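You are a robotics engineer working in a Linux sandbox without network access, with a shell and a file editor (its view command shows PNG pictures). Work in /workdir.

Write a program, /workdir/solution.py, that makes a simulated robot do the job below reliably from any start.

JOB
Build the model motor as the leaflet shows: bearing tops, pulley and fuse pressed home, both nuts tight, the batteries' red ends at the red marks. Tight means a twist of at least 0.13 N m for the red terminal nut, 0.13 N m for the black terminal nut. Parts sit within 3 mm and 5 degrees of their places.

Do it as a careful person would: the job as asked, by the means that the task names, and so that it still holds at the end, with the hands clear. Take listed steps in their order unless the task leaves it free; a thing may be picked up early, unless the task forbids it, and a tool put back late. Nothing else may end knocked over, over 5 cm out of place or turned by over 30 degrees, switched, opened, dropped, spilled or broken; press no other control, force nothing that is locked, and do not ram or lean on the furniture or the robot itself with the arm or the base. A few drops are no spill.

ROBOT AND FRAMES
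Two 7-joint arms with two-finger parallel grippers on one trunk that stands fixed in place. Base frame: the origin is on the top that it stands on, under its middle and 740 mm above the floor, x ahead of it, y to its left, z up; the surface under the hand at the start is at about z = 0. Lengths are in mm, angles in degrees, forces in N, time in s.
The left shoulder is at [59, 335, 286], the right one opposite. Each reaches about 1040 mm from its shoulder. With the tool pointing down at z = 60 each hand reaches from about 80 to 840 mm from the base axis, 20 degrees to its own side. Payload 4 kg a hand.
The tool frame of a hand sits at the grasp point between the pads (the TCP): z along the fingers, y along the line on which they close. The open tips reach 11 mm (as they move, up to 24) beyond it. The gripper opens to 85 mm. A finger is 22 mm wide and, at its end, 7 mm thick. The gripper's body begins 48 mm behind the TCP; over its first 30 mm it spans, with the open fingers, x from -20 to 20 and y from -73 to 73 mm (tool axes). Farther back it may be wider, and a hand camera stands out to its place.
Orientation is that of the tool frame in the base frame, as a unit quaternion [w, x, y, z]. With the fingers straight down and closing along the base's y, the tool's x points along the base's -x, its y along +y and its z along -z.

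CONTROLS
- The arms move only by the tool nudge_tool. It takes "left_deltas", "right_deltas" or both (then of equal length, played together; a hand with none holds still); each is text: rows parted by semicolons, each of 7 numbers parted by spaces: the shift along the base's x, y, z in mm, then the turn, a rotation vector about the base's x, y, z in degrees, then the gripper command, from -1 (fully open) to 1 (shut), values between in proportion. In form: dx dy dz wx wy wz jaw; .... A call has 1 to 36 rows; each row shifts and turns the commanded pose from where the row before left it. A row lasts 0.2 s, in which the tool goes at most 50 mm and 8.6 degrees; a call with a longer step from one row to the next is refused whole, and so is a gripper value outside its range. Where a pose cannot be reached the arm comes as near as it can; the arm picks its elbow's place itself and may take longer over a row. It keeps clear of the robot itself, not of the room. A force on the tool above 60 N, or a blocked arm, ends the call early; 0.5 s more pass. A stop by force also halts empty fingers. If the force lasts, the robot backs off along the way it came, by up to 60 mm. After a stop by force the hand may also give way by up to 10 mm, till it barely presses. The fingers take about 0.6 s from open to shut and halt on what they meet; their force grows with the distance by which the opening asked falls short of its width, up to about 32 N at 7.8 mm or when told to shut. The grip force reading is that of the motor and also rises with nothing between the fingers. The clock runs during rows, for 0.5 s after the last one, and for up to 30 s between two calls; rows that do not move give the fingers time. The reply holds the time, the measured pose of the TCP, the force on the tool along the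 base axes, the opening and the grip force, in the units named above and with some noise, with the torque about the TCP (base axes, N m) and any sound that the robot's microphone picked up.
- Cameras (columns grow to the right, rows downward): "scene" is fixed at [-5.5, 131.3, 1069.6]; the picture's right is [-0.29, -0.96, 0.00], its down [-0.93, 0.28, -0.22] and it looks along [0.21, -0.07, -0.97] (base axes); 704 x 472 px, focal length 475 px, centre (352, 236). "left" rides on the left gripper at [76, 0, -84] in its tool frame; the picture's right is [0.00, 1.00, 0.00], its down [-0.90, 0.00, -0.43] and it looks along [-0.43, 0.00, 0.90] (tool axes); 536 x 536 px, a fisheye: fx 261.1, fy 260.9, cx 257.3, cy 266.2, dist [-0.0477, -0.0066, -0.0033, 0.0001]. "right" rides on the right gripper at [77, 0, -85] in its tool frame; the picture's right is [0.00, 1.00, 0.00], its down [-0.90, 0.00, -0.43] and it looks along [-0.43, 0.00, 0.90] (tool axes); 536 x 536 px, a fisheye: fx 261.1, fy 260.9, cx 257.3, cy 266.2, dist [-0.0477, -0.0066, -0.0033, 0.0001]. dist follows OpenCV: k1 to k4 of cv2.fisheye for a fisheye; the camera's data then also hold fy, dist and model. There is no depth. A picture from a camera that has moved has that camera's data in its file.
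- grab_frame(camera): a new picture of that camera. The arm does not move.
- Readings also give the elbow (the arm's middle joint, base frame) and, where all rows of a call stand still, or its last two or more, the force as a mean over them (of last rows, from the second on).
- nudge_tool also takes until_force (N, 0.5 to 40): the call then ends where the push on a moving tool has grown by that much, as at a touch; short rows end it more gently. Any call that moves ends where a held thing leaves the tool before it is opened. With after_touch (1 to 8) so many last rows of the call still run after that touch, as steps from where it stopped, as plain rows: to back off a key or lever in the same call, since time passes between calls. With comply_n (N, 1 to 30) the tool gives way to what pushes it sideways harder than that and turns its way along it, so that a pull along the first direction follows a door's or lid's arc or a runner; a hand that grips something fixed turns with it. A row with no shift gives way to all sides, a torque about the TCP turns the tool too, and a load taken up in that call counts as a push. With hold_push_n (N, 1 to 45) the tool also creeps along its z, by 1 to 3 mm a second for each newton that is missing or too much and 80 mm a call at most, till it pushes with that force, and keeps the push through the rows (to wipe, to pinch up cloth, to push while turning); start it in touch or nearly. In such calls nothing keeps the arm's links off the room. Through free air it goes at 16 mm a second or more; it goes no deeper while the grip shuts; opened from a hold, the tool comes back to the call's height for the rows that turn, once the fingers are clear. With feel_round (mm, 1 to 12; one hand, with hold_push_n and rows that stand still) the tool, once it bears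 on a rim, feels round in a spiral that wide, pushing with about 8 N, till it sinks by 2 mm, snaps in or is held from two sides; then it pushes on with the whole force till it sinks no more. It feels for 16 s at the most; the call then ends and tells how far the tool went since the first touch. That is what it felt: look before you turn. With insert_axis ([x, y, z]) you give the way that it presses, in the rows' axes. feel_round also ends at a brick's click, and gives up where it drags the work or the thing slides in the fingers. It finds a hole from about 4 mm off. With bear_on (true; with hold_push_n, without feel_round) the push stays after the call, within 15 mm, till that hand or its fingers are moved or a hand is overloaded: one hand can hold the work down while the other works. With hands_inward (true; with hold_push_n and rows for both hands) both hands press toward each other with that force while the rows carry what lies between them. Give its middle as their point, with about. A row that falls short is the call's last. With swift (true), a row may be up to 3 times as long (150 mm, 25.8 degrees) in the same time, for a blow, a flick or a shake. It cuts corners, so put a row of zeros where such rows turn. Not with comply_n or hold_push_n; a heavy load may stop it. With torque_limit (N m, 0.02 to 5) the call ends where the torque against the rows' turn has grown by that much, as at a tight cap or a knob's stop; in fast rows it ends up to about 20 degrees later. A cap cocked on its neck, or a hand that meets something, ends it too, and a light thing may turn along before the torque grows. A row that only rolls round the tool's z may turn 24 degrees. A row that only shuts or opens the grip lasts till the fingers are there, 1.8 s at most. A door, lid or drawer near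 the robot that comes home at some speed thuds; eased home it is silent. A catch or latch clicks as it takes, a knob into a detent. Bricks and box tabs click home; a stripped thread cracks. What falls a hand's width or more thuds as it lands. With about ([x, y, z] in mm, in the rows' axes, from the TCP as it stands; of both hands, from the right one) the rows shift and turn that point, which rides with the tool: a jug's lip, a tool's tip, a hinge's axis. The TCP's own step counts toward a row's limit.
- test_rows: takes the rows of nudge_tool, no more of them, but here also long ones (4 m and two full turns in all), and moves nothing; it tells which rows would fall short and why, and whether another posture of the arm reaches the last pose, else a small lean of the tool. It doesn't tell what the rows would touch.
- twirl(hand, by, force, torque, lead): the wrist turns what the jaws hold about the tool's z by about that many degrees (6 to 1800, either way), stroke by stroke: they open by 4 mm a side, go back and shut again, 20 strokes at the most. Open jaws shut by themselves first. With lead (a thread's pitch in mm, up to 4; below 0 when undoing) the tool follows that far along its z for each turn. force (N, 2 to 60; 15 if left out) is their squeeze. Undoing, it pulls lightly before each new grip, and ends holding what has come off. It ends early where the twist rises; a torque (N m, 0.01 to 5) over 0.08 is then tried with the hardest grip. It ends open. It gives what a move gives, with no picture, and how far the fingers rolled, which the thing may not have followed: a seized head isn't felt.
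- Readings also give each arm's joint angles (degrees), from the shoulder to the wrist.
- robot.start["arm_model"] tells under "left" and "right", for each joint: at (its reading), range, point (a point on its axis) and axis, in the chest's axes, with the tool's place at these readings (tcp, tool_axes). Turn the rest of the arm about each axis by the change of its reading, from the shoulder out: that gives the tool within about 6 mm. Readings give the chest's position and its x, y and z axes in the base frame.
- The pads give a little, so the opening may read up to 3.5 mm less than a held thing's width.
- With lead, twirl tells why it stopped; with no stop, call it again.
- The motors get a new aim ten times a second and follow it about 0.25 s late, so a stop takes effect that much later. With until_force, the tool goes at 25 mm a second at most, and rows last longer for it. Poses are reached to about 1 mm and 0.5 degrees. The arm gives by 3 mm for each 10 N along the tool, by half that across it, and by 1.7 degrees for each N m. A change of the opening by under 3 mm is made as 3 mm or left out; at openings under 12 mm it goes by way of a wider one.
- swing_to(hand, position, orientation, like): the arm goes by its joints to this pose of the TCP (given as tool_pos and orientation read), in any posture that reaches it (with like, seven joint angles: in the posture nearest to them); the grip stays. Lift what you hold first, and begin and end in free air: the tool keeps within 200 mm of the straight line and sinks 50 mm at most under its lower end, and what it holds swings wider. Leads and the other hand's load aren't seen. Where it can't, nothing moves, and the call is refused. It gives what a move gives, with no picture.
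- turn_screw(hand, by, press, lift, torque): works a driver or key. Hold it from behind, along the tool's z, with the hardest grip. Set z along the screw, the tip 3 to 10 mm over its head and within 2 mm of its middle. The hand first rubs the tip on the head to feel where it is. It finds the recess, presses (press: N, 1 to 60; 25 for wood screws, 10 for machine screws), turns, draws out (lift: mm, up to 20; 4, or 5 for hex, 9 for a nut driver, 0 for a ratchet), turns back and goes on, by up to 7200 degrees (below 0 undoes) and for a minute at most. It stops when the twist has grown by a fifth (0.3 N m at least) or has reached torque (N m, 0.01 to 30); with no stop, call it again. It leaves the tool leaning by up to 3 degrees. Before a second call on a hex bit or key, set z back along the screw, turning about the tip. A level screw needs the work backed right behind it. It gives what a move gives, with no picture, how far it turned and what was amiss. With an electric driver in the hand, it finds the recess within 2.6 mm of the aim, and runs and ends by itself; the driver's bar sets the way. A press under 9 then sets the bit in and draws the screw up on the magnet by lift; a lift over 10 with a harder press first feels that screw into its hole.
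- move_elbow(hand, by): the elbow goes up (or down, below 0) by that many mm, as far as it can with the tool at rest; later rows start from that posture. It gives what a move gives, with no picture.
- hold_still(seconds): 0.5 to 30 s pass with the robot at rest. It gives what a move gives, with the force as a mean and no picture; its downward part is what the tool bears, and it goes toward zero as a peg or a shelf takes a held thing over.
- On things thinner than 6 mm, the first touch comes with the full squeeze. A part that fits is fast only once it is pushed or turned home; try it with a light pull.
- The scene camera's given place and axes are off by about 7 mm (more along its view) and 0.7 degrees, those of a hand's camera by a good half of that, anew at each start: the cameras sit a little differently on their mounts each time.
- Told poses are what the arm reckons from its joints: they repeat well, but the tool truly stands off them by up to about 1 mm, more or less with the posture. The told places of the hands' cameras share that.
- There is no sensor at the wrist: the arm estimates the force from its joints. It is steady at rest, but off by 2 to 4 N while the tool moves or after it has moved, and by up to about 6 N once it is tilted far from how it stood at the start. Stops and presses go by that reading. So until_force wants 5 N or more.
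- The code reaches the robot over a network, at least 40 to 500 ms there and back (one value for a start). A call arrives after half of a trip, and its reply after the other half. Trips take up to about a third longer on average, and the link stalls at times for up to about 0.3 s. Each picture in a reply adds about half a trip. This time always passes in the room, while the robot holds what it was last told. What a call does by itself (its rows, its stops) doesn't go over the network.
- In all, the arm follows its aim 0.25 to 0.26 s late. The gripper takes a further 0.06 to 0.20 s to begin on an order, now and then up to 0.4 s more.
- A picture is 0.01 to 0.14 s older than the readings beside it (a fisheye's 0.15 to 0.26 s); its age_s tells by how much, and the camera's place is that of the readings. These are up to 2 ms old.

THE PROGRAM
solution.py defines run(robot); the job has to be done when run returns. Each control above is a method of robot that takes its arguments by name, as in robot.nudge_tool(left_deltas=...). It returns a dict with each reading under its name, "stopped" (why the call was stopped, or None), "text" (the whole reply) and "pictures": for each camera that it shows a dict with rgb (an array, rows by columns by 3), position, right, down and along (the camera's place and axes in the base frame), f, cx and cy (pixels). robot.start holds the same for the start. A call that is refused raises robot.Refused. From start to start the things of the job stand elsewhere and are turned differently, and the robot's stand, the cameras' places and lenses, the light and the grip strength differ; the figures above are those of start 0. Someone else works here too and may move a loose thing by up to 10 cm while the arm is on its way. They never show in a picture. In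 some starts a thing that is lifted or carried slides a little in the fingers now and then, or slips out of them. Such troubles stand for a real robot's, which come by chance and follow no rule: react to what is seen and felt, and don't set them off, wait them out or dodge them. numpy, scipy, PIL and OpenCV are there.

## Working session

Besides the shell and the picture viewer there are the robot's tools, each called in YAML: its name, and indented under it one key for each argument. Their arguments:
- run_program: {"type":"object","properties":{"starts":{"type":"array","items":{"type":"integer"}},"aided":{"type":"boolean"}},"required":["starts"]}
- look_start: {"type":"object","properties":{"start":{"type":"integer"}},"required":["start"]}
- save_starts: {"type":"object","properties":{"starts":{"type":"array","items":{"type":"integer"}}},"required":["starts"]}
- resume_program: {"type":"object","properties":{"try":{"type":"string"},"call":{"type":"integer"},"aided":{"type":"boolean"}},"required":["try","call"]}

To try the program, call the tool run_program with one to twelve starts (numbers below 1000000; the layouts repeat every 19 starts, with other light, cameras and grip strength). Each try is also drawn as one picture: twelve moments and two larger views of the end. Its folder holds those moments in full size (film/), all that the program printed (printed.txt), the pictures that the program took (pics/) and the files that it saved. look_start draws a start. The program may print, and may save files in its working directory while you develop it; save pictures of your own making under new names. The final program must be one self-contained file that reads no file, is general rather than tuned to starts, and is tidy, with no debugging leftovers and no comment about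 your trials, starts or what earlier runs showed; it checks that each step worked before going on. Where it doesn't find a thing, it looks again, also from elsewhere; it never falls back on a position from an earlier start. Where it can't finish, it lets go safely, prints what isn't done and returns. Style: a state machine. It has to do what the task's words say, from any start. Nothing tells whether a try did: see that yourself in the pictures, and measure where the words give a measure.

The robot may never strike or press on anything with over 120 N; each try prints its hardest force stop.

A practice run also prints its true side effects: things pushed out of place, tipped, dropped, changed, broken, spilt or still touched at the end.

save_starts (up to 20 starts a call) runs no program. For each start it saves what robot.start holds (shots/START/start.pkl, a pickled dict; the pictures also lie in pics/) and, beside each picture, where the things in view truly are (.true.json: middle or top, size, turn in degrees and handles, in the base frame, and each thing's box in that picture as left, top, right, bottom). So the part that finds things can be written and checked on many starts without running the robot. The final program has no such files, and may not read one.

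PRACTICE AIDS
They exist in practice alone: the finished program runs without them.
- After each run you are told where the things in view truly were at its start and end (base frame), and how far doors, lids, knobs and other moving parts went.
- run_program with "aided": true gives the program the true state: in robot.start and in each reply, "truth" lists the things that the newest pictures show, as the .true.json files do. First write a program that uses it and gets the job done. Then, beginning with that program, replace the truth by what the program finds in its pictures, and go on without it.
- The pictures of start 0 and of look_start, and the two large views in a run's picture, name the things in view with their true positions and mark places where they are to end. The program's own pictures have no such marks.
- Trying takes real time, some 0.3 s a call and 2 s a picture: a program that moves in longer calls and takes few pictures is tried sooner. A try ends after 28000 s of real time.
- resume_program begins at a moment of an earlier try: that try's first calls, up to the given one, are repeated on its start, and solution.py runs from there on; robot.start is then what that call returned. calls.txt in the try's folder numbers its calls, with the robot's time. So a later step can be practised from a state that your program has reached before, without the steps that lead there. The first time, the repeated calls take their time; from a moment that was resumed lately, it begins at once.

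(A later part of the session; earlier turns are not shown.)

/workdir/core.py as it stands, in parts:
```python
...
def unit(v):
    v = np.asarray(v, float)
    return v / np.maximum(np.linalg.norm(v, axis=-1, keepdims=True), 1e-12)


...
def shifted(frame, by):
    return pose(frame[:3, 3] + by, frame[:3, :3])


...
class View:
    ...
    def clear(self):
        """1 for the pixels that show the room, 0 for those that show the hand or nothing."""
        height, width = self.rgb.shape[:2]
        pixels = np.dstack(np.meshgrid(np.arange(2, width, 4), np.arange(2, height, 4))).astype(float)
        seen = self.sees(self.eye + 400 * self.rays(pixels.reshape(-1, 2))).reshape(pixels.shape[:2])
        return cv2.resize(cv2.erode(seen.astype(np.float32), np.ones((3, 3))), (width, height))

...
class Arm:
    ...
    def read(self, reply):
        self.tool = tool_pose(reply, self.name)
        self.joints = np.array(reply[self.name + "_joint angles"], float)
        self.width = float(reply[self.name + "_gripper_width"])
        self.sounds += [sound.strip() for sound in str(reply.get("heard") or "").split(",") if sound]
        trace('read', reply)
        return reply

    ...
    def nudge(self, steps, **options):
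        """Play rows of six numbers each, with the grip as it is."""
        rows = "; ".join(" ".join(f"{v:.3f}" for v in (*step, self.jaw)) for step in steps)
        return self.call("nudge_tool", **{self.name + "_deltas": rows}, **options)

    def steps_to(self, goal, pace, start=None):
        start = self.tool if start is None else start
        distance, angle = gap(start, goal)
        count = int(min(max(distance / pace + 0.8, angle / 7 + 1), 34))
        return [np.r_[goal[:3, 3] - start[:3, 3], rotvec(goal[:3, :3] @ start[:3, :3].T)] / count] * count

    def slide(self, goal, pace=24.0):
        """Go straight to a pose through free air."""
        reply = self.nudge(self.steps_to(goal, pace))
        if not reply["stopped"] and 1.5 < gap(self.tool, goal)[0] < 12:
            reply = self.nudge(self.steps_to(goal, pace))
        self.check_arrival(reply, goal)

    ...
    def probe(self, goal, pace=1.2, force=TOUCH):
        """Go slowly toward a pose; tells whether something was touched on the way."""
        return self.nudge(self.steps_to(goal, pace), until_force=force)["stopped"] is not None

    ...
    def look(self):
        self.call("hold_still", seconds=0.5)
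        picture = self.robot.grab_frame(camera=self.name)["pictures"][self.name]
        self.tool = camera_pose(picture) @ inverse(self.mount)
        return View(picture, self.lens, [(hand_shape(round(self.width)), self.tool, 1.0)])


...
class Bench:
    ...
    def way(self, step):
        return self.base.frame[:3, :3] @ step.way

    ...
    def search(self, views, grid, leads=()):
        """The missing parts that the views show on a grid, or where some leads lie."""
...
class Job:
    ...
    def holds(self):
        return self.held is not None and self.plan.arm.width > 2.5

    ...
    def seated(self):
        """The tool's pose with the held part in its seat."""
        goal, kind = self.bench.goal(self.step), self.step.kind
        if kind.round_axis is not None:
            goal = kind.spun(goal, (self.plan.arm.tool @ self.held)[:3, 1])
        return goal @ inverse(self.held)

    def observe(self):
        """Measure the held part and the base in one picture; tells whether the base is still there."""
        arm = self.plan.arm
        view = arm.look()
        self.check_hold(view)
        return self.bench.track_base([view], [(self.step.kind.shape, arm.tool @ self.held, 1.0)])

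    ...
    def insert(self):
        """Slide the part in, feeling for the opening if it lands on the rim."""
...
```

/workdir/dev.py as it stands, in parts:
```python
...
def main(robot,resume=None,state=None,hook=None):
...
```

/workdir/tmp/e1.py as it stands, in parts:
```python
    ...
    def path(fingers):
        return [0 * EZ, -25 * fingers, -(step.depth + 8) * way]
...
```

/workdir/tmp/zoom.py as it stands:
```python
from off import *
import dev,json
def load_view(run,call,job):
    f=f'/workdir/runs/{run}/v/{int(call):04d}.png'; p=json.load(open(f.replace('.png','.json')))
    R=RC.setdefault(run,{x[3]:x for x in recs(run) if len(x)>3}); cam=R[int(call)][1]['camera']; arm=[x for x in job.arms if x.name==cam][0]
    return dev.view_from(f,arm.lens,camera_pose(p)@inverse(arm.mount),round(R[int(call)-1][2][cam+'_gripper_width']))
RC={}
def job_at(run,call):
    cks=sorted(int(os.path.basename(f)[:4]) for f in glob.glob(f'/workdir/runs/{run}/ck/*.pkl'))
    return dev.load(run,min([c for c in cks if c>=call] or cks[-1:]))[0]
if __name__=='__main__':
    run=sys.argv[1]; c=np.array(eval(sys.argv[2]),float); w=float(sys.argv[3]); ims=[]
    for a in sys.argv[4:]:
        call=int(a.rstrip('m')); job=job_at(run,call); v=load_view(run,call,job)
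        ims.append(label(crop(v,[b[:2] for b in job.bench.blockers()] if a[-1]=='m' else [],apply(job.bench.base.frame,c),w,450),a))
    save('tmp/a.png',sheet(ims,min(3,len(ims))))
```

```bash
cd /workdir && ./sl 038_start125 fuse "colour|steady|base" | head -70 | cut -c1-150; cat tmp/zw.py tmp/zb.py; ls runs/038_start127/v | sed -n '/^09[3-9]/p' | tr '\n' ' '
```

```text
978 check black nut [(0.54, 0.3), (0.55, 0.5), (0.55, 0.7), (0.51, 2.7), (0.6, 2.7), (0.51, 0.6), (0.55, 1.5)] [ 0.1 -0.3 -0. ]
982 refind (0.9, ([284.3, 334.3, 9.1]), ([1. , 1.2]), 5.8)
982 plan right 2.51 18.8 33 [8, 8] [ 1.3 -23.5 2.8] STAGE
990 refind (0.8, ([284.5, 334.2, 8.6]), ([0.7, 2. ]), 5.2)
990 == pick fuse
994 touched [-0.3 0.6 1.9] 6.55 5.06
996 closed 19.6 18.79 [-0.6 0.3 0.9]
998 grasp 0.7 [-0.19 0.35 -0. ]
999 == set_down fuse
1003 hold 0.68 0.37 0.37 0.32 0.14 0.13 0.10 -0.0
1006 set -0.13
1014 refind (0.89, ([334.1, 71.4, 4.2]), ([1.3, 1.4]), 1.0)
1014 plan left 5.17 18.8 33 [53, 37] [ 0. -21.3 21.1] 
1021 refind (0.94, ([334.4, 71.3, 2.8]), ([0.2, 2.5]), -0.8)
1021 == pick fuse
1025 touched [-1.3 0.1 0.4] 6.27 -0.05
1027 closed 18.8 18.8 [-0.6 -0.1 -0.5]
1029 grasp 0.78 [-0.01 0.06 0. ]
1035 hold 0.61 0.34 0.18 0.14 0.17 0.16 0.33 -0.1
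1038 hold 0.75 0.37 0.38 0.37 0.12 0.35 0.26 -0.1
1039 lined [-0.83 -0.03 -1.02]
1041 short 7.7 of 6.6 [-0.11 -0.35]
1041 plug (0, 0) [ 0.24 -0.25 7.68]
1044 short 6.6 of 6.6 [1.29 1.55]
1044 plug (0, 1.3) [-0.8 1.87 6.57]
1047 hold 0.80 0.36 0.02 0.01 -0.1
1047 short 7.0 of 6.6 [0.89 0.36]
1048 TROUBLE the part would not go in
1049 == set_down fuse
1053 hold 0.91 0.92 0.91 0.88 0.19 0.19 0.12 0.0
1055 set -0.06
1064 refind (0.96, ([333.5, 71.1, 5. ]), ([1.9, 0.5]), 2.0)
1064 plan left 5.18 18.8 33 [52, 38] [ 0. -21.3 21.1] 
1071 refind (0.92, ([333.6, 71.2, 3. ]), ([0.1, 1.4]), -0.2)
1071 == pick fuse
1075 touched [-1.5 -0.9 0.4] 6.25 -0.23
1077 closed 18.8 18.8 [-0.6 -1. -0.5]
1079 grasp 0.72 [0. 0.07 0. ]
1085 hold 0.62 0.36 0.19 0.18 0.20 0.16 0.32 0.0
1088 hold 0.78 0.33 0.39 0.31 0.03 0.35 0.31 0.0
1089 lined [-0.21 0.1 -0.71]
1091 short 6.4 of 6.6 [0.1 0.17]
1091 plug (0, 0) [-0.15 0.16 6.39]
1095 short 6.5 of 6.6 [1.3 0.07]
1095 plug (0, 1.3) [0.49 1.18 6.5 ]
1098 short 7.2 of 6.6 [-1. -0.83]
1098 plug (0, -1.3) [ 0.23 -1.28 7.19]
1101 short 6.1 of 6.6 [1.8 0.67]
1101 plug (0, 2.4) [0.19 1.9 6.1 ]
1102 HEARD snap
1104 == verify fuse
1115 check fuse [(0.7, 1.1), (0.71, 1.2), (0.52, 1.1), (0.51, 2.8), (0.53, 1.8), (0.53, 3.4)] [0.1 1.1 0. ]
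1123 refind (0.79, ([204.5, 334.5, 16.8]), ([2.2, 1.3]), 3.6)
1123 plan right 2.18 26.0 40 [0, 0] [-0. 0. 19.9] 
1129 refind (0.76, ([204.7, 334.8, 18.8]), ([1. , 1.9]), 5.2)
1129 == pick rear battery
1133 closed 25.6 26.0 [ 0.7 0. -0. ]
1135 grasp 0.62 [-0.76 0.22 0. ]
1135 T inhand [-0.5 0.5 -0.1] tilt 1 0
1140 hold 0.75 0.75 0.17 0.14 0.15 0.19 0.18 0.0
1140 T inhand [-0.7 -0.2 -0.1] tilt 1 0
1143 hold 0.55 0.55 0.08 0.10 0.11 0.24 0.25 0.0
1143 T inhand [ 0.4 -0.3 -0.4] tilt 1 0
1144 lined [-0.5 -0.55 -0.12]
1145 short 2.1 of 8.4 [0.64 0.76]
1147 == verify rear battery
1158 check rear battery [(0.53, 1.3), (0.7, 1.3), (0.69, 1.3), (0.52, 4.1), (0.53, 7.1), (0.51, 2.9), (0.56, 3.1)] [-1.2 0.1 -0. ]
1163 refind (0.71, ([100.5, 238.2, 13. ]), ([1.6, 0.9]), -0.2)
1163 plan right 3.67 26.0 40 [21, 15] [ 5.4 0. 20. ] STAGE
1171 refind (0.71, ([100.6, 238.1, 13.2]), ([0.6, 0.7]), -0.0)
# zoom at world points: run:call:x,y,z ... first arg width
from off import *
sys.path.insert(0,'/workdir/tmp')
from zoom import load_view,job_at
w=float(sys.argv[1]); ims=[]
for a in sys.argv[2:]:
    run,call,c=a.split(':'); m=call[-1]=='m'; call=int(call.rstrip('m')); job=job_at(run,call); v=load_view(run,call,job)
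    ims.append(label(crop(v,[b[:2] for b in job.bench.blockers()] if m else [],np.array(eval(c),float),w,360),a[4:]))
save('tmp/a.png',sheet(ims,min(4,len(ims))))
# zoom at base-frame points: width run x,y,z calls...
from off import *
sys.path.insert(0,'/workdir/tmp')
from zoom import load_view,job_at
w=float(sys.argv[1]); run=sys.argv[2]; c=np.array(eval(sys.argv[3]),float); ims=[]
for a in sys.argv[4:]:
    m=a[-1]=='m'; call=int(a.rstrip('m')); job=job_at(run,call); v=load_view(run,call,job)
    ims.append(label(crop(v,[b[:2] for b in job.bench.blockers()] if m else [],apply(job.bench.base.frame,c),w,280),a))
save('tmp/a.png',sheet(ims,min(5,len(ims))))
0930.json 0930.png 0938.json 0938.png 0944.json 0944.png 0947.json 0947.png 0955.json 0955.png 0961.json 0961.png 0968.json 0968.png 0974.json 0974.png 0981.json 0981.png 0991.json 0991.png 0998.json 0998.png 
```

```bash
cd /workdir && ./py tmp/zb.py 60 038_start127 56,-52,28 947 955 961 968 974 981 991 998 && cat tmp/calls.py && ./py tmp/calls.py 038_start127 947 975 | cut -c1-260
```

```text
from off import *
R=recs(sys.argv[1]); a,b=int(sys.argv[2]),int(sys.argv[3])
skip=('text','pictures','truth','chest position','chest axes','time_s','stopped')
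for r in R:
    if len(r)>3 and a<=r[3]<=b:
        k=r[1]; hands=[h for h in ('left','right') if h+'_deltas' in k or k.get('hand')==h]
        arg={x:(v if not x.endswith('deltas') else f"{v.count(';')+1}x[{v.split(';')[0]}]") for x,v in k.items() if x not in('like','orientation','position','insert_axis')}
        q=r[2]; print(r[3],q.get('time_s'),r[0],arg)
        for h in hands: print('     ',q[h+'_tool_pos'],'F',q[h+'_wrist_force'],q.get(h+'_mean force',''),'T',q[h+'_ft_torque'],'w',q[h+'_gripper_width'],q[h+'_grasp_force'])
        ex={x:v for x,v in q.items() if x not in skip and not x.startswith(('left_','right_','left joints','right joints','stopped in'))}
        if ex or q['stopped']: print('     ',q['stopped'],ex)
        if len(sys.argv)>4:
            for t in q.get('truth',[]):
                if any(n in t['name'] for n in sys.argv[4:]): print('        ',t['name'],t['centre'],t['yaw'],t['tilt'],t['foot_top_z'])
947 None grab_frame {'camera': 'left'}
      None {'taken': ''}
948 2177.2 nudge_tool {'left_deltas': '2x[-0.075 -0.236 -1.952 -0.041 0.063 0.106 1.000]'}
      [212.4, -147.8, 51.7] F [-0.3, 0.7, 1.6]  T [-0.1, -0.07, 0.05] w 18.9 43.8
949 2178.1 nudge_tool {'left_deltas': '1x[-0.246 0.536 -0.359 0.074 0.336 -0.280 1.000]'}
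      [212.6, -148.0, 51.1] F [0.7, -0.2, 2.1]  T [-0.05, -0.08, 0.13] w 18.9 43.5
950 2179.8 nudge_tool {'left_deltas': '6x[-0.076 0.123 -1.310 0.020 -0.029 0.039 1.000]', 'until_force': 6.0}
      [212.5, -147.8, 49.0] F [1.5, -1.1, 0.5]  T [-0.01, -0.01, 0.13] w 18.9 44.1
      stopped in row 5 (left hand): the force on the tool changed by as much as was asked; the commanded pose now lies on the row's line, as far along as the tool got {}
951 2180.9 nudge_tool {'left_deltas': '2x[-0.173 0.268 1.171 0.079 0.094 0.063 1.000]'}
      [211.7, -147.4, 52.4] F [1.9, -1.3, 2.6]  T [0.07, 0.19, 0.09] w 18.9 43.6
952 2181.9 nudge_tool {'left_deltas': '1x[1.753 0.187 -1.061 -0.387 0.071 -0.349 1.000]'}
      [212.2, -146.8, 51.3] F [-1.6, -3.4, 2.9]  T [0.09, 0.11, 0.31] w 18.9 43.5
953 2183.3 nudge_tool {'left_deltas': '6x[0.207 -0.069 -1.343 0.038 -0.029 0.046 1.000]', 'until_force': 6.0}
      [212.3, -147.1, 50.3] F [-3.2, -1.4, 2.7]  T [0.03, 0.05, 0.16] w 18.9 43.9
      stopped in row 4 (left hand): the force on the tool changed by as much as was asked; the commanded pose now lies on the row's line, as far along as the tool got {}
954 2184.5 hold_still {'seconds': 0.5}
955 None grab_frame {'camera': 'left'}
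      None {'taken': ''}
956 2185.6 nudge_tool {'left_deltas': '1x[1.493 -0.684 0.841 0.044 -0.394 0.078 1.000]'}
      [212.1, -147.5, 51.5] F [-5.7, -2.1, 3.0]  T [0.11, 0.21, 0.21] w 18.9 43.9
957 2186.5 nudge_tool {'left_deltas': '1x[-1.245 0.185 -0.156 0.181 -0.024 0.380 1.000]'}
      [212.2, -147.7, 52.0] F [-4.7, -1.9, 3.1]  T [0.08, 0.07, 0.16] w 18.9 43.5
958 2187.3 nudge_tool {'left_deltas': '1x[-1.345 0.385 -0.656 0.137 0.337 -0.130 1.000]'}
      [212.5, -146.7, 50.9] F [-1.9, -2.6, 3.4]  T [0.04, 0.02, 0.29] w 18.9 43.7
959 2188.9 nudge_tool {'left_deltas': '6x[-0.276 -0.102 -1.276 -0.053 -0.031 -0.033 1.000]', 'until_force': 6.0}
      [212.2, -147.9, 50.1] F [1.0, -1.0, 3.3]  T [-0.07, 0.16, 0.04] w 18.9 43.8
      stopped in row 4 (left hand): the force on the tool changed by as much as was asked; the commanded pose now lies on the row's line, as far along as the tool got {}
960 2190.1 hold_still {'seconds': 0.5}
961 None grab_frame {'camera': 'left'}
      None {'taken': ''}
962 2191.2 nudge_tool {'left_deltas': '1x[-0.837 -0.791 1.021 -0.396 -0.177 -0.184 1.000]'}
      [212.3, -147.4, 50.5] F [1.1, 0.1, 2.4]  T [-0.08, 0.12, 0.1] w 18.9 43.8
963 2192.1 nudge_tool {'left_deltas': '1x[-1.445 0.085 0.844 0.142 0.082 -0.130 1.000]'}
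      [211.8, -147.5, 52.0] F [3.6, -1.0, 1.5]  T [-0.09, -0.01, 0.06] w 18.9 43.3
964 2193.1 nudge_tool {'left_deltas': '2x[1.376 0.165 -0.331 0.122 0.117 -0.044 1.000]'}
      [212.2, -147.9, 50.9] F [0.0, -0.9, 2.3]  T [-0.08, -0.05, 0.12] w 18.9 43.8
965 2194.2 nudge_tool {'left_deltas': '2x[1.176 0.365 0.219 0.124 0.042 -0.043 1.000]'}
      [212.6, -147.3, 51.1] F [-3.3, -2.2, 2.4]  T [-0.04, 0.18, 0.18] w 18.9 43.5
966 2195.7 nudge_tool {'left_deltas': '6x[0.324 0.022 -1.310 -0.026 -0.048 0.102 1.000]', 'until_force': 6.0}
      [213.0, -147.2, 51.4] F [-3.3, -1.7, 2.4]  T [0.05, 0.01, 0.15] w 18.9 43.6
      stopped in row 4 (left hand): the force on the tool changed by as much as was asked; the commanded pose now lies on the row's line, as far along as the tool got {}
967 2196.8 hold_still {'seconds': 0.5}
968 None grab_frame {'camera': 'left'}
      None {'taken': ''}
969 2198.0 nudge_tool {'left_deltas': '1x[1.680 -0.619 -0.646 0.010 -0.587 -0.040 1.000]'}
      [213.5, -147.7, 52.1] F [-7.8, -0.9, 3.1]  T [0.03, -0.05, 0.21] w 18.9 43.9
970 2199.1 nudge_tool {'left_deltas': '2x[-1.872 0.171 -0.377 -0.177 0.110 0.081 1.000]'}
      [213.2, -146.6, 51.0] F [-2.1, -1.0, 1.9]  T [-0.18, -0.23, 0.06] w 18.9 44.4
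971 2200.1 nudge_tool {'left_deltas': '2x[-1.722 -0.379 0.173 0.078 0.169 0.063 1.000]'}
      [213.0, -146.7, 51.2] F [4.1, -1.0, 2.5]  T [-0.12, -0.14, 0.21] w 18.9 43.5
972 2201.7 nudge_tool {'left_deltas': '6x[-0.542 -0.110 -1.326 -0.008 0.056 -0.097 1.000]', 'until_force': 6.0}
      [213.0, -147.0, 51.1] F [1.7, -2.7, 2.5]  T [0.07, -0.36, 0.15] w 18.9 43.8
      stopped in row 5 (left hand): the force on the tool changed by as much as was asked; the commanded pose now lies on the row's line, as far along as the tool got {}
973 2202.9 hold_still {'seconds': 0.5}
974 None grab_frame {'camera': 'left'}
      None {'taken': ''}
975 2204.2 nudge_tool {'left_deltas': '2x[-1.382 -0.740 -0.100 -0.164 0.043 0.021 1.000]'}
      [212.8, -146.7, 51.5] F [5.5, -1.4, 2.1]  T [0.2, -0.39, 0.24] w 18.9 43.8
```

View /workdir/tmp/a.png

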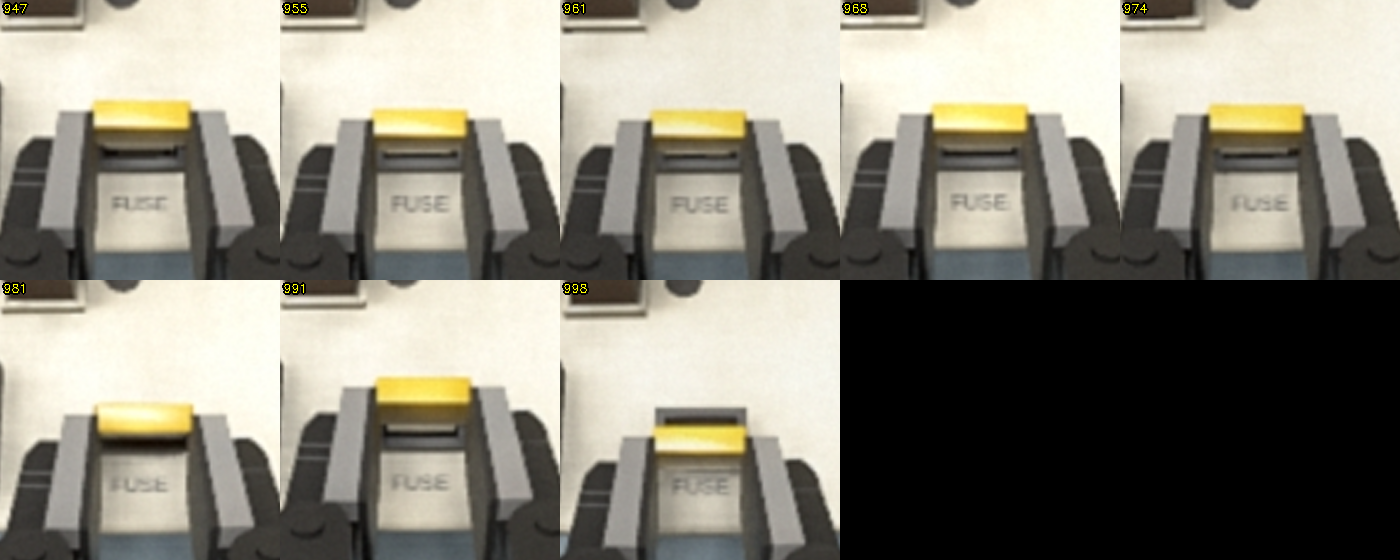

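```bash
cd /workdir && ./lg 038_start127 1000 1250 "colour|steady|==" | grep -vE "first|stop" | cut -c1-130 | head -120
```

```text
1000 TROUBLE the part would not go in
1005 hold 0.69 0.39 0.41 0.15 0.41 0.20 0.22 0.2
1007 set 0.86
1016 refind (1.03, ([421.1, -1.7, 2.7]), ([0.8, 0.8]), -0.5)
1016 plan left 5.28 18.8 33 [45, 45] [ 0. -22.8 19.9] 
1023 refind (0.82, ([420.8, -1.8, 4.2]), ([1.1, 2.3]), 1.1)
1027 touched [1.7 0.3 1.1] 5.64 0.97
1029 closed 18.9 18.8 [1. 0.4 0.5]
1031 grasp 0.48 [0.29 0. 0. ]
1037 hold 0.56 0.55 0.45 0.20 0.22 0.21 0.22 -0.1
1037 base 0.71 [0.24 0.57 0.1 ] 0.9
1040 hold 0.52 0.47 0.28 0.29 0.40 0.44 0.40 -0.0
1040 base 0.74 [ 0.11 -0.64 -0.1 ] 0.8
1042 lined [ 0.38 -0.02 -0.23]
1044 short 8.3 of 6.6 [ 0.69 -0.64]
1044 plug (0, 0) [0.66 0.66 8.27]
1050 hold 0.54 0.48 -0.0
1050 short 9.8 of 6.6 [0.09 0.07]
1050 plug (0, 1.3) [-0.07 0.08 9.79]
1054 short 7.2 of 6.6 [-0.01 -0.34]
1054 plug (0, -1.3) [ 0.33 -0.03 7.17]
1060 hold 0.53 0.54 0.1
1060 short 8.7 of 6.6 [1.91 1.06]
1060 plug (0, 2.4) [-0.99 1.95 8.72]
1064 short 6.1 of 6.6 [-2.81 -0.84]
1064 plug (0, -2.4) [ 0.71 -2.85 6.06]
1067 hold 0.61 0.62 0.37 0.39 -0.1
1067 short 5.8 of 6.6 [-4.84 -0.06]
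1069 TROUBLE the part would not go in
1074 hold 0.45 0.39 0.32 0.27 0.48 0.47 0.24 3.8
1076 set 4.18
1085 refind (0.9, ([421.2, 0.6, 3.9]), ([1.7, 1.4]), 0.7)
1085 plan left 5.28 18.8 33 [45, 45] [ 0. -22.8 19.9] 
1092 refind (0.76, ([420.6, 0.5, 3.5]), ([0.7, 3.5]), 0.2)
1096 touched [0. 1. 0.6] 5.19 0.48
1098 closed 18.9 18.8 [-0.6 1.2 -0.3]
1100 grasp 0.71 [-0.7 0.05 0. ]
1106 hold 0.77 0.78 0.79 0.13 0.14 0.14 0.11 0.0
1106 base 0.7 [-0.2 0.68 0.25] 1.0
1109 hold 0.77 0.75 0.75 0.72 0.60 0.60 0.59 0.1
1109 base 0.74 [-0.1 -0.63 -0.48] 0.6
1110 lined [ 0.24 -0.52 -0.02]
1112 short 7.5 of 6.6 [ 0.24 -0.53]
1112 plug (0, 0) [0.53 0.21 7.48]
1115 short 8.1 of 6.6 [ 0.44 -0.23]
1115 plug (0, 1.3) [0.24 0.42 8.08]
1119 short 7.5 of 6.6 [ 0.24 -0.53]
1119 plug (0, -1.3) [0.53 0.21 7.48]
1125 hold 0.79 0.74 0.66 -0.0
1125 short 2.1 of 6.6 [3.94 0.91]
1125 plug (0, 2.4) [-0.75 3.97 2.07]
1128 hold 0.83 0.83 0.0
1128 short 1.9 of 6.6 [3.87 0.87]
1130 TROUBLE the part would not go in
1135 hold 0.52 0.38 0.43 0.09 0.42 0.09 0.31 -0.0
1138 set 2.77
1147 refind (0.95, ([420.7, -0.3, 2.9]), ([1. , 2.6]), -0.7)
1147 plan left 5.28 18.8 33 [45, 45] [ 0. -22.8 19.9] 
1154 refind (0.8, ([420.1, -0.3, 4. ]), ([1.1, 2. ]), 0.9)
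1158 touched [1.1 0.7 1.5] 6.03 0.85
1160 closed 18.9 18.8 [0.3 0.5 0.9]
1162 grasp 0.68 [0.54 0.07 0. ]
1168 hold 0.78 0.71 0.68 0.64 0.10 0.23 0.24 0.0
1168 base 0.71 [-0.23 0.6 0.41] 1.0
1171 hold 0.70 0.63 0.63 0.29 0.54 0.56 0.58 0.1
1171 base 0.74 [ 0.14 -0.63 -0.23] 0.7
1172 lined [ 0.58 -0.79 0.76]
1174 short 8.2 of 6.6 [ 0.18 -0.29]
1174 plug (0, 0) [0.3 0.15 8.16]
1177 short 8.2 of 6.6 [ 0.28 -0.19]
1177 plug (0, 1.3) [0.2 0.25 8.16]
1183 hold 0.68 0.63 0.0
1183 short 8.5 of 6.6 [-0.91 0.61]
1183 plug (0, -1.3) [-0.65 -0.9 8.52]
1189 hold 0.72 0.67 0.0
1189 short 9.2 of 6.6 [0.18 0.06]
1189 plug (0, 2.4) [-0.06 0.17 9.15]
1196 hold 0.56 0.55 0.0
1196 short 8.6 of 6.6 [0.28 1.6 ]
1196 plug (0, -2.4) [-1.59 0.33 8.6 ]
1200 short 7.1 of 6.6 [-0.52 -0.79]
1200 plug (0, 0.5) [ 0.77 -0.57 7.05]
1204 short 6.6 of 6.6 [ 0.18 -0.49]
1204 plug (0, -0.6) [0.5 0.14 6.56]
1205 HEARD snap
1219 base 0.69 [-0.56 0.5 -0.69] 0.0
1219 check fuse [(0.61, 0.2), (0.72, 3.0), (0.32, 6.4)] [0.1 0. 0. ]
1226 refind (0.72, ([278.3, 137. , 20.2]), ([6.7, 1.5]), 6.6)
1226 T part err [ 3.4 -0.8 -0.1] tilt 0 0
1226 plan right 1.87 26.0 40 [0, 0] [ 0. 0. 19.9] 
1232 refind (0.71, ([276.7, 136.9, 16.7]), ([2.1, 1.3]), 3.3)
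1232 T part err [ 1.7 -1.1 -1.3] tilt 0 1
1236 closed 25.5 26.0 [ 0.3 -0. 0.4]
1238 grasp 0.66 [1. 0.02 0.01]
1238 T inhand [-0.9 1.1 -1. ] tilt 1 1
1244 hold 0.67 0.67 0.22 0.20 0.13 0.13 0.14 0.0
1244 T inhand [-0.9 0.8 -0.6] tilt 1 0
1244 base 0.66 [-0.02 0.05 -1.64] -1.6
1248 hold 0.72 0.72 0.16 0.23 0.12 0.04 0.11 0.1
1248 T inhand [-0.7 1.5 -1. ] tilt 2 1
1248 base 0.74 [ 0.34 -0.66 0.75] -0.8
1249 lined [ 0.41 -1.05 0.45]
1250 short 1.5 of 8.4 [-1.34 -0.17]
```

```bash
cd /workdir && cat > tmp/plugs.py <<'EOF'
import glob,re,sys
for f in sorted(glob.glob('runs/0[23]*/log.txt')):
    L=open(f).read().split('\n'); out=[]; cur=None; lean=None; infuse=False
    for l in L:
        m=re.match(r'\[(\d+) \d+s\] (.*)',l)
        if not m: continue
        t=m.group(2)
        if t.startswith('=='):
            infuse=t.endswith(' fuse')
            if t=='== insert fuse': cur=[m.group(1),lean]; out.append(cur)
            elif cur is not None and not t.startswith('== insert'): cur=None
        if infuse and t.startswith('plan'): lean=t.split()[1][0]+re.search(r'\[\d+, \d+\]',t).group(0).replace(' ','')
        if cur is not None:
            if t.startswith('plug'):
                v=[float(x) for x in re.search(r'\[(.*)\]',t).group(1).split()]; cur.append(f'{v[1]:+.1f}:{v[2]:.1f}')
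            if t.startswith('HEARD'): cur.append(t[6:].upper())
            if t.startswith('TROUBLE'): cur.append('X')
    for o in out:
        if len(o)>2 and any(':' in str(x) for x in o[2:]): print(f[5:-8].replace('start',''),*o)
EOF
python tmp/plugs.py | cut -c1-200
```

```text
029_71 756 None +0.0:6.2 +1.0:6.0 -1.0:6.3 +0.3:6.2 +2.2:4.7 SNAP
030_77 843 r[53,37] +0.2:6.6 +1.0:6.7 -1.5:7.7 +1.8:6.9 -3.2:7.7 +0.5:6.7 -1.0:7.6 +3.7:7.5 -4.0:7.3 +0.5:7.5 +0.6:6.4 SNAP
030_78 845 l[52,37] -0.4:7.2 +1.5:6.1 SNAP
030_82 879 l[60,30] -0.3:6.0 +0.9:6.5 -1.5:7.7 +2.7:6.4 SNAP
030_83 818 r[52,37] -1.3:6.0 +1.8:7.0 -1.1:5.8 SNAP
030_91 1215 r[60,30] +0.4:5.5 +1.4:5.9 -1.3:6.9 +2.3:6.2 -2.8:7.0 -0.1:7.0 +0.8:5.3 SNAP
030_94 870 r[60,30] -0.7:6.1 +1.8:7.4 -1.6:6.3 SNAP
031_85 899 r[52,38] -0.1:4.7 SNAP
036_104 969 l[53,37] +0.2:6.0 +0.8:6.6 -1.6:7.3 +1.8:6.1 SNAP
036_105 709 r[53,37] -0.6:6.3 +0.7:5.8 -0.5:6.0 +2.5:7.3 -2.6:7.2 +0.5:6.3 SNAP
036_109 812 l[60,30] -0.2:6.3 +0.8:6.3 -1.0:6.5 +1.8:5.7 -2.3:6.5 +0.2:6.4 -0.7:6.5 +3.1:5.5 -3.4:1.3
036_109 912 l[37,52] +0.8:1.8 SNAP
036_110 865 r[60,30] -0.1:6.0 +1.0:6.5 -1.2:7.8 +2.4:6.8 -2.6:7.8 +1.6:6.2 SNAP
036_115 767 r[52,37] +0.4:6.4 +0.5:6.4 -1.6:7.5 +2.2:5.1 SNAP
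036_116 819 l[52,37] +0.1:5.9 +1.8:6.0 -1.3:7.0 +2.2:5.8 SNAP
036_117 815 r[60,30] +0.4:6.5 +1.4:6.7 -2.3:7.5 +1.5:6.5 SNAP
038_122 944 r[53,38] -0.3:5.8 +0.4:6.2 -1.5:7.1 +2.8:6.9 -2.1:7.0 +0.3:6.2 SNAP
038_123 899 l[52,37] -0.4:5.2 +1.4:5.7 -1.4:6.4 +2.2:5.7 -2.7:6.8 +0.7:5.5 SNAP
038_124 700 r[52,37] -0.4:6.7 +0.4:7.1 -1.1:6.7 +2.9:7.7 -2.8:6.6 SNAP
038_125 1036 l[53,37] -0.2:7.7 +1.9:6.6 X
038_125 1086 l[52,38] +0.2:6.4 +1.2:6.5 -1.3:7.2 +1.9:6.1 SNAP
038_126 810 l[53,38] +0.5:4.7 SNAP
038_127 945 l[45,45] +0.3:7.3 -0.2:8.8 -0.4:8.6 +0.7:10.2 +0.4:9.8 -3.7:9.1 -0.8:8.0 +2.0:10.4 -6.6:6.0 X
038_127 1038 l[45,45] +0.7:8.3 +0.1:9.8 -0.0:7.2 +1.9:8.7 -2.9:6.1 X
038_127 1107 l[45,45] +0.2:7.5 +0.4:8.1 +0.2:7.5 +4.0:2.1 X
038_127 1169 l[45,45] +0.1:8.2 +0.2:8.2 -0.9:8.5 +0.2:9.2 +0.3:8.6 -0.6:7.0 +0.1:6.6 SNAP
038_128 926 l[60,30] +0.2:6.2 +0.2:6.2 +0.1:6.3 +0.7:5.8 -2.9:7.1 +0.3:5.9 SNAP
```

```bash
cd /workdir && cat > exp.py <<'EOF'
import sys; sys.path.insert(0,'/workdir'); import dev, core, numpy as np
from core import *
def pusher(offsets,comp=1.0,force=28,pace=1.2):
    def state(job,r):
        def go():
            arm,step=job.plan.arm,job.step; way=job.bench.way(step); B=job.bench.base.frame[:3,:3]
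            job.observe(); job.sounds.clear()
            for off in offsets:
                line=shifted(job.seated(),B[:,:2]@off)
                arm.slide(shifted(line,-way*(step.depth+6)),2)
                arm.probe(line,1.5); a=(arm.tool[:3,3]-job.seated()[:3,3])@B
                z=arm.tool[:3,2]; d=unit(way+comp*z*(z@way))
                rep=arm.nudge(arm.steps_to(shifted(arm.tool,24*d),pace),until_force=force)
                b=(arm.tool[:3,3]-job.seated()[:3,3])@B
                r.log('push',off,'touch',np.round(a,1),'end',np.round(b,1),'F',np.round(np.array(rep[arm.name+'_wrist_force'])@B,1),rep['stopped'][:40] if rep['stopped'] else None,job.sounds,arm.width)
                arm.look()
                if 'snap' in job.sounds or not job.holds(): break
                arm.slide(shifted(line,-way*(step.depth+6)),2); arm.look()
            raise StopIteration
        return go
    return state
EOF
cat > solution.py <<'EOF'
import sys; sys.path.insert(0,'/workdir'); import dev, exp
def run(robot): dev.main(robot,resume=('038_start127',945),state=exp.pusher([(0,3),(0,-3),(0,2),(0,-2),(0,1),(0,0)]))
EOF
```

```text
(no output)
```

resume_program:
  try: "038_start127"
  call: 945
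  aided: true

```text
start 127: the program ran to its end; ended at 2198 s after 15 calls; force stops 0; side effects: mt fuse is still touched; picture: runs/039_start127/film.png
truly, at the start (base frame, mm): motor base middle [283.0, -87.0, 34.0], turned -88.0 degrees; steel yoke middle [433.0, 128.0, 28.0], turned -90.0 degrees; red magnet middle [324.0, 259.0, 20.0], turned 100.0 degrees; blue magnet middle [342.0, 208.0, 20.0], turned -14.0 degrees; bearing post middle [416.0, 181.0, 31.0], turned -166.0 degrees; bearing post middle [393.0, -344.0, 31.0], turned -65.0 degrees; wound armature middle [443.0, -332.0, 29.0], turned -137.0 degrees; brush holder middle [284.0, -260.0, 29.0], turned -90.0 degrees; brush holder middle [284.0, -315.0, 29.0], turned -90.0 degrees; fat green battery middle [53.0, 240.0, 13.0], turned 157.0 degrees; fat green battery middle [275.0, 138.0, 18.0], turned -90.0 degrees; bearing top middle [312.0, 159.0, 11.0], turned 3.0 degrees; bearing top middle [347.0, -312.0, 11.0], turned -90.0 degrees; orange pulley middle [348.0, -388.0, 12.0], turned -99.0 degrees; red terminal nut middle [323.0, -522.0, 9.0], turned -89.0 degrees; black terminal nut middle [204.0, -450.0, 7.0], turned 158.0 degrees
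truly, at the end (base frame, mm): motor base middle [284.0, -87.0, 34.0], turned -88.0 degrees; steel yoke middle [309.0, -62.0, 37.0], turned 92.0 degrees; red magnet middle [337.0, -61.0, 58.0], turned -87.0 degrees; blue magnet middle [281.0, -63.0, 58.0], turned 93.0 degrees; bearing post middle [312.0, -148.0, 41.0], turned 93.0 degrees; bearing post middle [307.0, -24.0, 41.0], turned 93.0 degrees; wound armature middle [310.0, -92.0, 58.0], turned -86.0 degrees; brush holder middle [337.0, -117.0, 38.0], turned -88.0 degrees; brush holder middle [284.0, -119.0, 38.0], turned 92.0 degrees; fat green battery middle [53.0, 240.0, 13.0], turned 157.0 degrees; fat green battery middle [275.0, 138.0, 18.0], turned -90.0 degrees; bearing top middle [307.0, -24.0, 68.0], turned 93.0 degrees; bearing top middle [312.0, -148.0, 68.0], turned -87.0 degrees; orange pulley middle [312.0, -165.0, 58.0], turned -178.0 degrees; red terminal nut middle [347.0, -117.0, 69.0], turned -134.0 degrees; black terminal nut middle [275.0, -120.0, 69.0], turned 48.0 degrees
```

```bash
cd /workdir; cut -c1-220 runs/039_start127/log.txt; ls runs/039_start127/v | grep png | tr '\n' ' '
```

```text
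[945 0s] == go fuse
[947 2s] hold 0.51 0.52 0.29 0.43 0.51 0.55 0.39 0.0
[947 2s] base 0.74 [-0.03 -0.39 -0.14] 0.8
[950 8s] push (0, 3) touch [1.2 3.3 9.5] end [1.4 5.2 3.4] F [ 0.1 -0.4  2.8] stopped in row 19 (left hand): the force [] 18.9
[958 19s] HEARD snap
[958 19s] push (0, -3) touch [ 0.5 -2.6  7.6] end [ 1.  -1.   2.1] F [ 2.  -0.8  2.1] stopped in row 19 (left hand): the force ['snap'] 18.9
[960 21s] stopped by hook
0947.png 0952.png 0955.png 0960.png 
```

```bash
cd /workdir && ./py tmp/zb.py 60 039_start127 56,-52,28 947 952 955 960 && ./py tmp/calls.py 039_start127 947 960 | cut -c1-200
```

```text
947 None grab_frame {'camera': 'left'}
      None {'taken': ''}
948 2177.3 nudge_tool {'left_deltas': '2x[1.422 -0.176 -0.446 -0.044 0.063 0.105 1.000]'}
      [215.2, -148.2, 54.2] F [1.0, -0.2, -0.1]  T [-0.02, -0.13, 0.0] w 18.9 43.7
949 2179.1 nudge_tool {'left_deltas': '9x[-0.022 0.129 -1.383 0.007 0.039 -0.031 1.000]', 'until_force': 6.0}
      [215.4, -148.2, 51.3] F [0.9, -1.3, 2.6]  T [-0.05, 0.2, 0.14] w 18.9 43.9
      stopped in row 6 (left hand): the force on the tool changed by as much as was asked; the commanded pose now lies on the row's line, as far along as the tool got {}
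950 2183.6 nudge_tool {'left_deltas': '20x[0.378 0.017 -1.139 0.000 0.000 0.000 1.000]', 'until_force': 28}
      [217.3, -148.4, 45.1] F [-0.4, -0.1, 2.8]  T [-0.04, -0.1, 0.18] w 18.9 43.8
      stopped in row 19 (left hand): the force on the tool changed by as much as was asked; the commanded pose now lies on the row's line, as far along as the tool got {}
951 2184.8 hold_still {'seconds': 0.5}
952 None grab_frame {'camera': 'left'}
      None {'taken': ''}
953 2186.7 nudge_tool {'left_deltas': '5x[-0.382 0.139 1.849 0.031 -0.049 -0.050 1.000]'}
      [215.9, -147.7, 53.7] F [0.3, -1.4, -0.3]  T [0.04, -0.14, 0.04] w 18.9 43.3
954 2187.8 hold_still {'seconds': 0.5}
955 None grab_frame {'camera': 'left'}
      None {'taken': ''}
956 2189.6 nudge_tool {'left_deltas': '4x[-1.624 -0.107 0.249 0.034 0.075 0.070 1.000]'}
      [209.6, -147.9, 54.7] F [2.8, -1.4, 1.6]  T [0.12, 0.32, 0.29] w 18.9 44.0
957 2191.8 nudge_tool {'left_deltas': '9x[-0.066 0.069 -1.438 -0.002 -0.001 -0.008 1.000]', 'until_force': 6.0}
      [209.4, -147.8, 49.4] F [-0.1, 0.1, 2.0]  T [0.05, -0.2, 0.06] w 18.9 44.2
      stopped in row 8 (left hand): the force on the tool changed by as much as was asked; the commanded pose now lies on the row's line, as far along as the tool got {}
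958 2196.2 nudge_tool {'left_deltas': '20x[0.379 0.016 -1.139 0.000 0.000 0.000 1.000]', 'until_force': 28}
      [211.0, -148.2, 43.9] F [-0.7, -2.0, 2.1]  T [0.16, -0.2, 0.38] w 18.9 44.1
      stopped in row 19 (left hand): the force on the tool changed by as much as was asked; the commanded pose now lies on the row's line, as far along as the tool got {'heard': 'snap'}
959 2197.3 hold_still {'seconds': 0.5}
960 None grab_frame {'camera': 'left'}
      None {'taken': ''}
```

View /workdir/tmp/a.png

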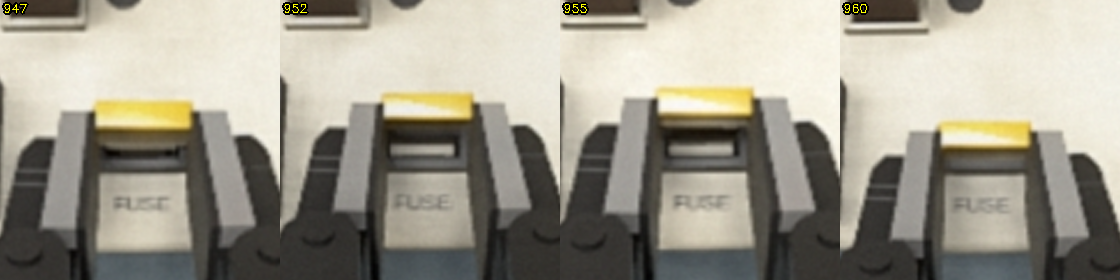

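```bash
cd /workdir && cat > solution.py <<'EOF'
import sys; sys.path.insert(0,'/workdir'); import dev, exp
def run(robot): dev.main(robot,resume=('038_start127',945),state=exp.pusher([(2,0),(-2,0),(0,3),(0,-4.5),(0,2),(0,-3),(0,1),(0,0)],comp=0))
EOF
```

```text
(no output)
```

resume_program:
  try: "038_start127"
  call: 945
  aided: true

```text
start 127: the program ran to its end; ended at 2196 s after 15 calls; force stops 0; side effects: mt fuse is still touched; picture: runs/040_start127/film.png
truly, at the start (base frame, mm): motor base middle [283.0, -87.0, 34.0], turned -88.0 degrees; steel yoke middle [433.0, 128.0, 28.0], turned -90.0 degrees; red magnet middle [324.0, 259.0, 20.0], turned 100.0 degrees; blue magnet middle [342.0, 208.0, 20.0], turned -14.0 degrees; bearing post middle [416.0, 181.0, 31.0], turned -166.0 degrees; bearing post middle [393.0, -344.0, 31.0], turned -65.0 degrees; wound armature middle [443.0, -332.0, 29.0], turned -137.0 degrees; brush holder middle [284.0, -260.0, 29.0], turned -90.0 degrees; brush holder middle [284.0, -315.0, 29.0], turned -90.0 degrees; fat green battery middle [53.0, 240.0, 13.0], turned 157.0 degrees; fat green battery middle [275.0, 138.0, 18.0], turned -90.0 degrees; bearing top middle [312.0, 159.0, 11.0], turned 3.0 degrees; bearing top middle [347.0, -312.0, 11.0], turned -90.0 degrees; orange pulley middle [348.0, -388.0, 12.0], turned -99.0 degrees; red terminal nut middle [323.0, -522.0, 9.0], turned -89.0 degrees; black terminal nut middle [204.0, -450.0, 7.0], turned 158.0 degrees
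truly, at the end (base frame, mm): motor base middle [283.0, -87.0, 34.0], turned -88.0 degrees; steel yoke middle [309.0, -62.0, 37.0], turned 92.0 degrees; red magnet middle [336.0, -61.0, 58.0], turned -87.0 degrees; blue magnet middle [281.0, -63.0, 58.0], turned 93.0 degrees; bearing post middle [312.0, -148.0, 41.0], turned 93.0 degrees; bearing post middle [307.0, -24.0, 41.0], turned 92.0 degrees; wound armature middle [310.0, -92.0, 58.0], turned -79.0 degrees; brush holder middle [337.0, -117.0, 38.0], turned -88.0 degrees; brush holder middle [284.0, -119.0, 38.0], turned 92.0 degrees; fat green battery middle [53.0, 240.0, 13.0], turned 157.0 degrees; fat green battery middle [275.0, 138.0, 18.0], turned -90.0 degrees; bearing top middle [307.0, -24.0, 68.0], turned 93.0 degrees; bearing top middle [312.0, -148.0, 68.0], turned -87.0 degrees; orange pulley middle [312.0, -165.0, 58.0], turned -178.0 degrees; red terminal nut middle [347.0, -117.0, 69.0], turned -134.0 degrees; black terminal nut middle [275.0, -120.0, 69.0], turned 48.0 degrees
```

```bash
cd /workdir; cut -c1-220 runs/040_start127/log.txt; ./py tmp/zb.py 60 040_start127 56,-52,28 $(ls runs/040_start127/v | grep png | cut -c1-4 | sed 's/^0//')
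```

```text
[945 0s] == go fuse
[947 2s] hold 0.50 0.50 0.27 0.42 0.50 0.54 0.39 -0.0
[947 2s] base 0.75 [-0.01 -0.39 -0.13] 0.8
[950 6s] push (2, 0) touch [2.9 0.3 9.5] end [3.1 0.3 9.4] F [1.4 1.4 2.3] stopped in row 14 (left hand): the force [] 18.9
[958 14s] HEARD snap
[958 14s] push (-2, 0) touch [-0.7  0.2  8.8] end [ 0.  -0.3  2. ] F [ 2.6 -0.5  3. ] stopped in row 20 (left hand): the force ['snap'] 18.9
[960 16s] stopped by hook
```

View /workdir/tmp/a.png

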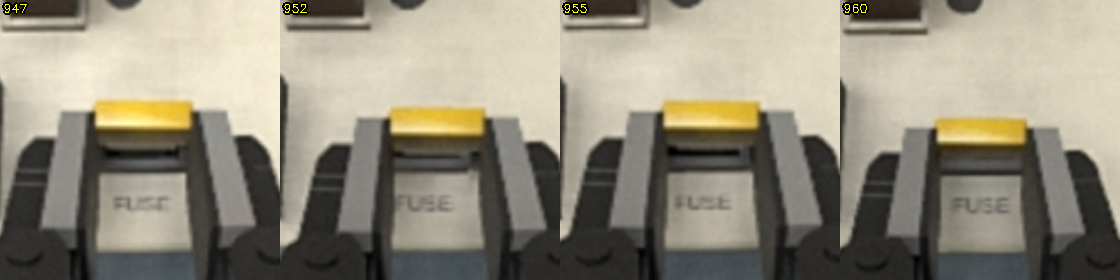

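```bash
cd /workdir && cat > solution.py <<'EOF'
import sys; sys.path.insert(0,'/workdir'); import dev, exp
def run(robot): dev.main(robot,resume=('038_start127',945),state=exp.pusher([(2,2),(0,2.2),(0,3.2),(0,-4.2),(0,-3.3),(0,1.3),(0,0)],comp=0))
EOF
```

```text
(no output)
```

resume_program:
  try: "038_start127"
  call: 945
  aided: false

```text
start 127: the program ran to its end; ended at 2185 s after 8 calls; force stops 0; side effects: mt fuse is still touched; picture: runs/041_start127/film.png
truly, at the start (base frame, mm): motor base middle [283.0, -87.0, 34.0], turned -88.0 degrees; steel yoke middle [433.0, 128.0, 28.0], turned -90.0 degrees; red magnet middle [324.0, 259.0, 20.0], turned 100.0 degrees; blue magnet middle [342.0, 208.0, 20.0], turned -14.0 degrees; bearing post middle [416.0, 181.0, 31.0], turned -166.0 degrees; bearing post middle [393.0, -344.0, 31.0], turned -65.0 degrees; wound armature middle [443.0, -332.0, 29.0], turned -137.0 degrees; brush holder middle [284.0, -260.0, 29.0], turned -90.0 degrees; brush holder middle [284.0, -315.0, 29.0], turned -90.0 degrees; fat green battery middle [53.0, 240.0, 13.0], turned 157.0 degrees; fat green battery middle [275.0, 138.0, 18.0], turned -90.0 degrees; bearing top middle [312.0, 159.0, 11.0], turned 3.0 degrees; bearing top middle [347.0, -312.0, 11.0], turned -90.0 degrees; orange pulley middle [348.0, -388.0, 12.0], turned -99.0 degrees; red terminal nut middle [323.0, -522.0, 9.0], turned -89.0 degrees; black terminal nut middle [204.0, -450.0, 7.0], turned 158.0 degrees
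truly, at the end (base frame, mm): motor base middle [283.0, -87.0, 34.0], turned -88.0 degrees; steel yoke middle [308.0, -62.0, 37.0], turned 92.0 degrees; red magnet middle [336.0, -61.0, 58.0], turned -88.0 degrees; blue magnet middle [281.0, -63.0, 58.0], turned 92.0 degrees; bearing post middle [311.0, -148.0, 41.0], turned 92.0 degrees; bearing post middle [307.0, -24.0, 41.0], turned 92.0 degrees; wound armature middle [309.0, -92.0, 58.0], turned -21.0 degrees; brush holder middle [336.0, -117.0, 38.0], turned -88.0 degrees; brush holder middle [283.0, -119.0, 38.0], turned 92.0 degrees; fat green battery middle [53.0, 240.0, 13.0], turned 157.0 degrees; fat green battery middle [275.0, 138.0, 18.0], turned -90.0 degrees; bearing top middle [307.0, -24.0, 68.0], turned 92.0 degrees; bearing top middle [311.0, -148.0, 68.0], turned -88.0 degrees; orange pulley middle [311.0, -165.0, 58.0], turned -178.0 degrees; red terminal nut middle [346.0, -117.0, 69.0], turned -134.0 degrees; black terminal nut middle [274.0, -119.0, 69.0], turned 47.0 degrees
```

```bash
cd /workdir; cut -c1-220 runs/041_start127/log.txt; ./py tmp/zb.py 60 041_start127 56,-52,28 $(ls runs/041_start127/v | grep png | cut -c1-4 | sed 's/^0//')
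```

```text
[945 0s] == go fuse
[947 2s] hold 0.50 0.50 0.27 0.42 0.50 0.54 0.39 -0.0
[947 2s] base 0.75 [-0.01 -0.39 -0.13] 0.8
[951 7s] HEARD snap
[951 7s] push (2, 2) touch [2.1 1.6 9.6] end [0.6 1.  7.2] F [-1.7 -2.2  0.1] stopped in row 15 (left hand): the force ['snap'] 18.9
[952 8s] HEARD pop
[953 9s] stopped by hook
```

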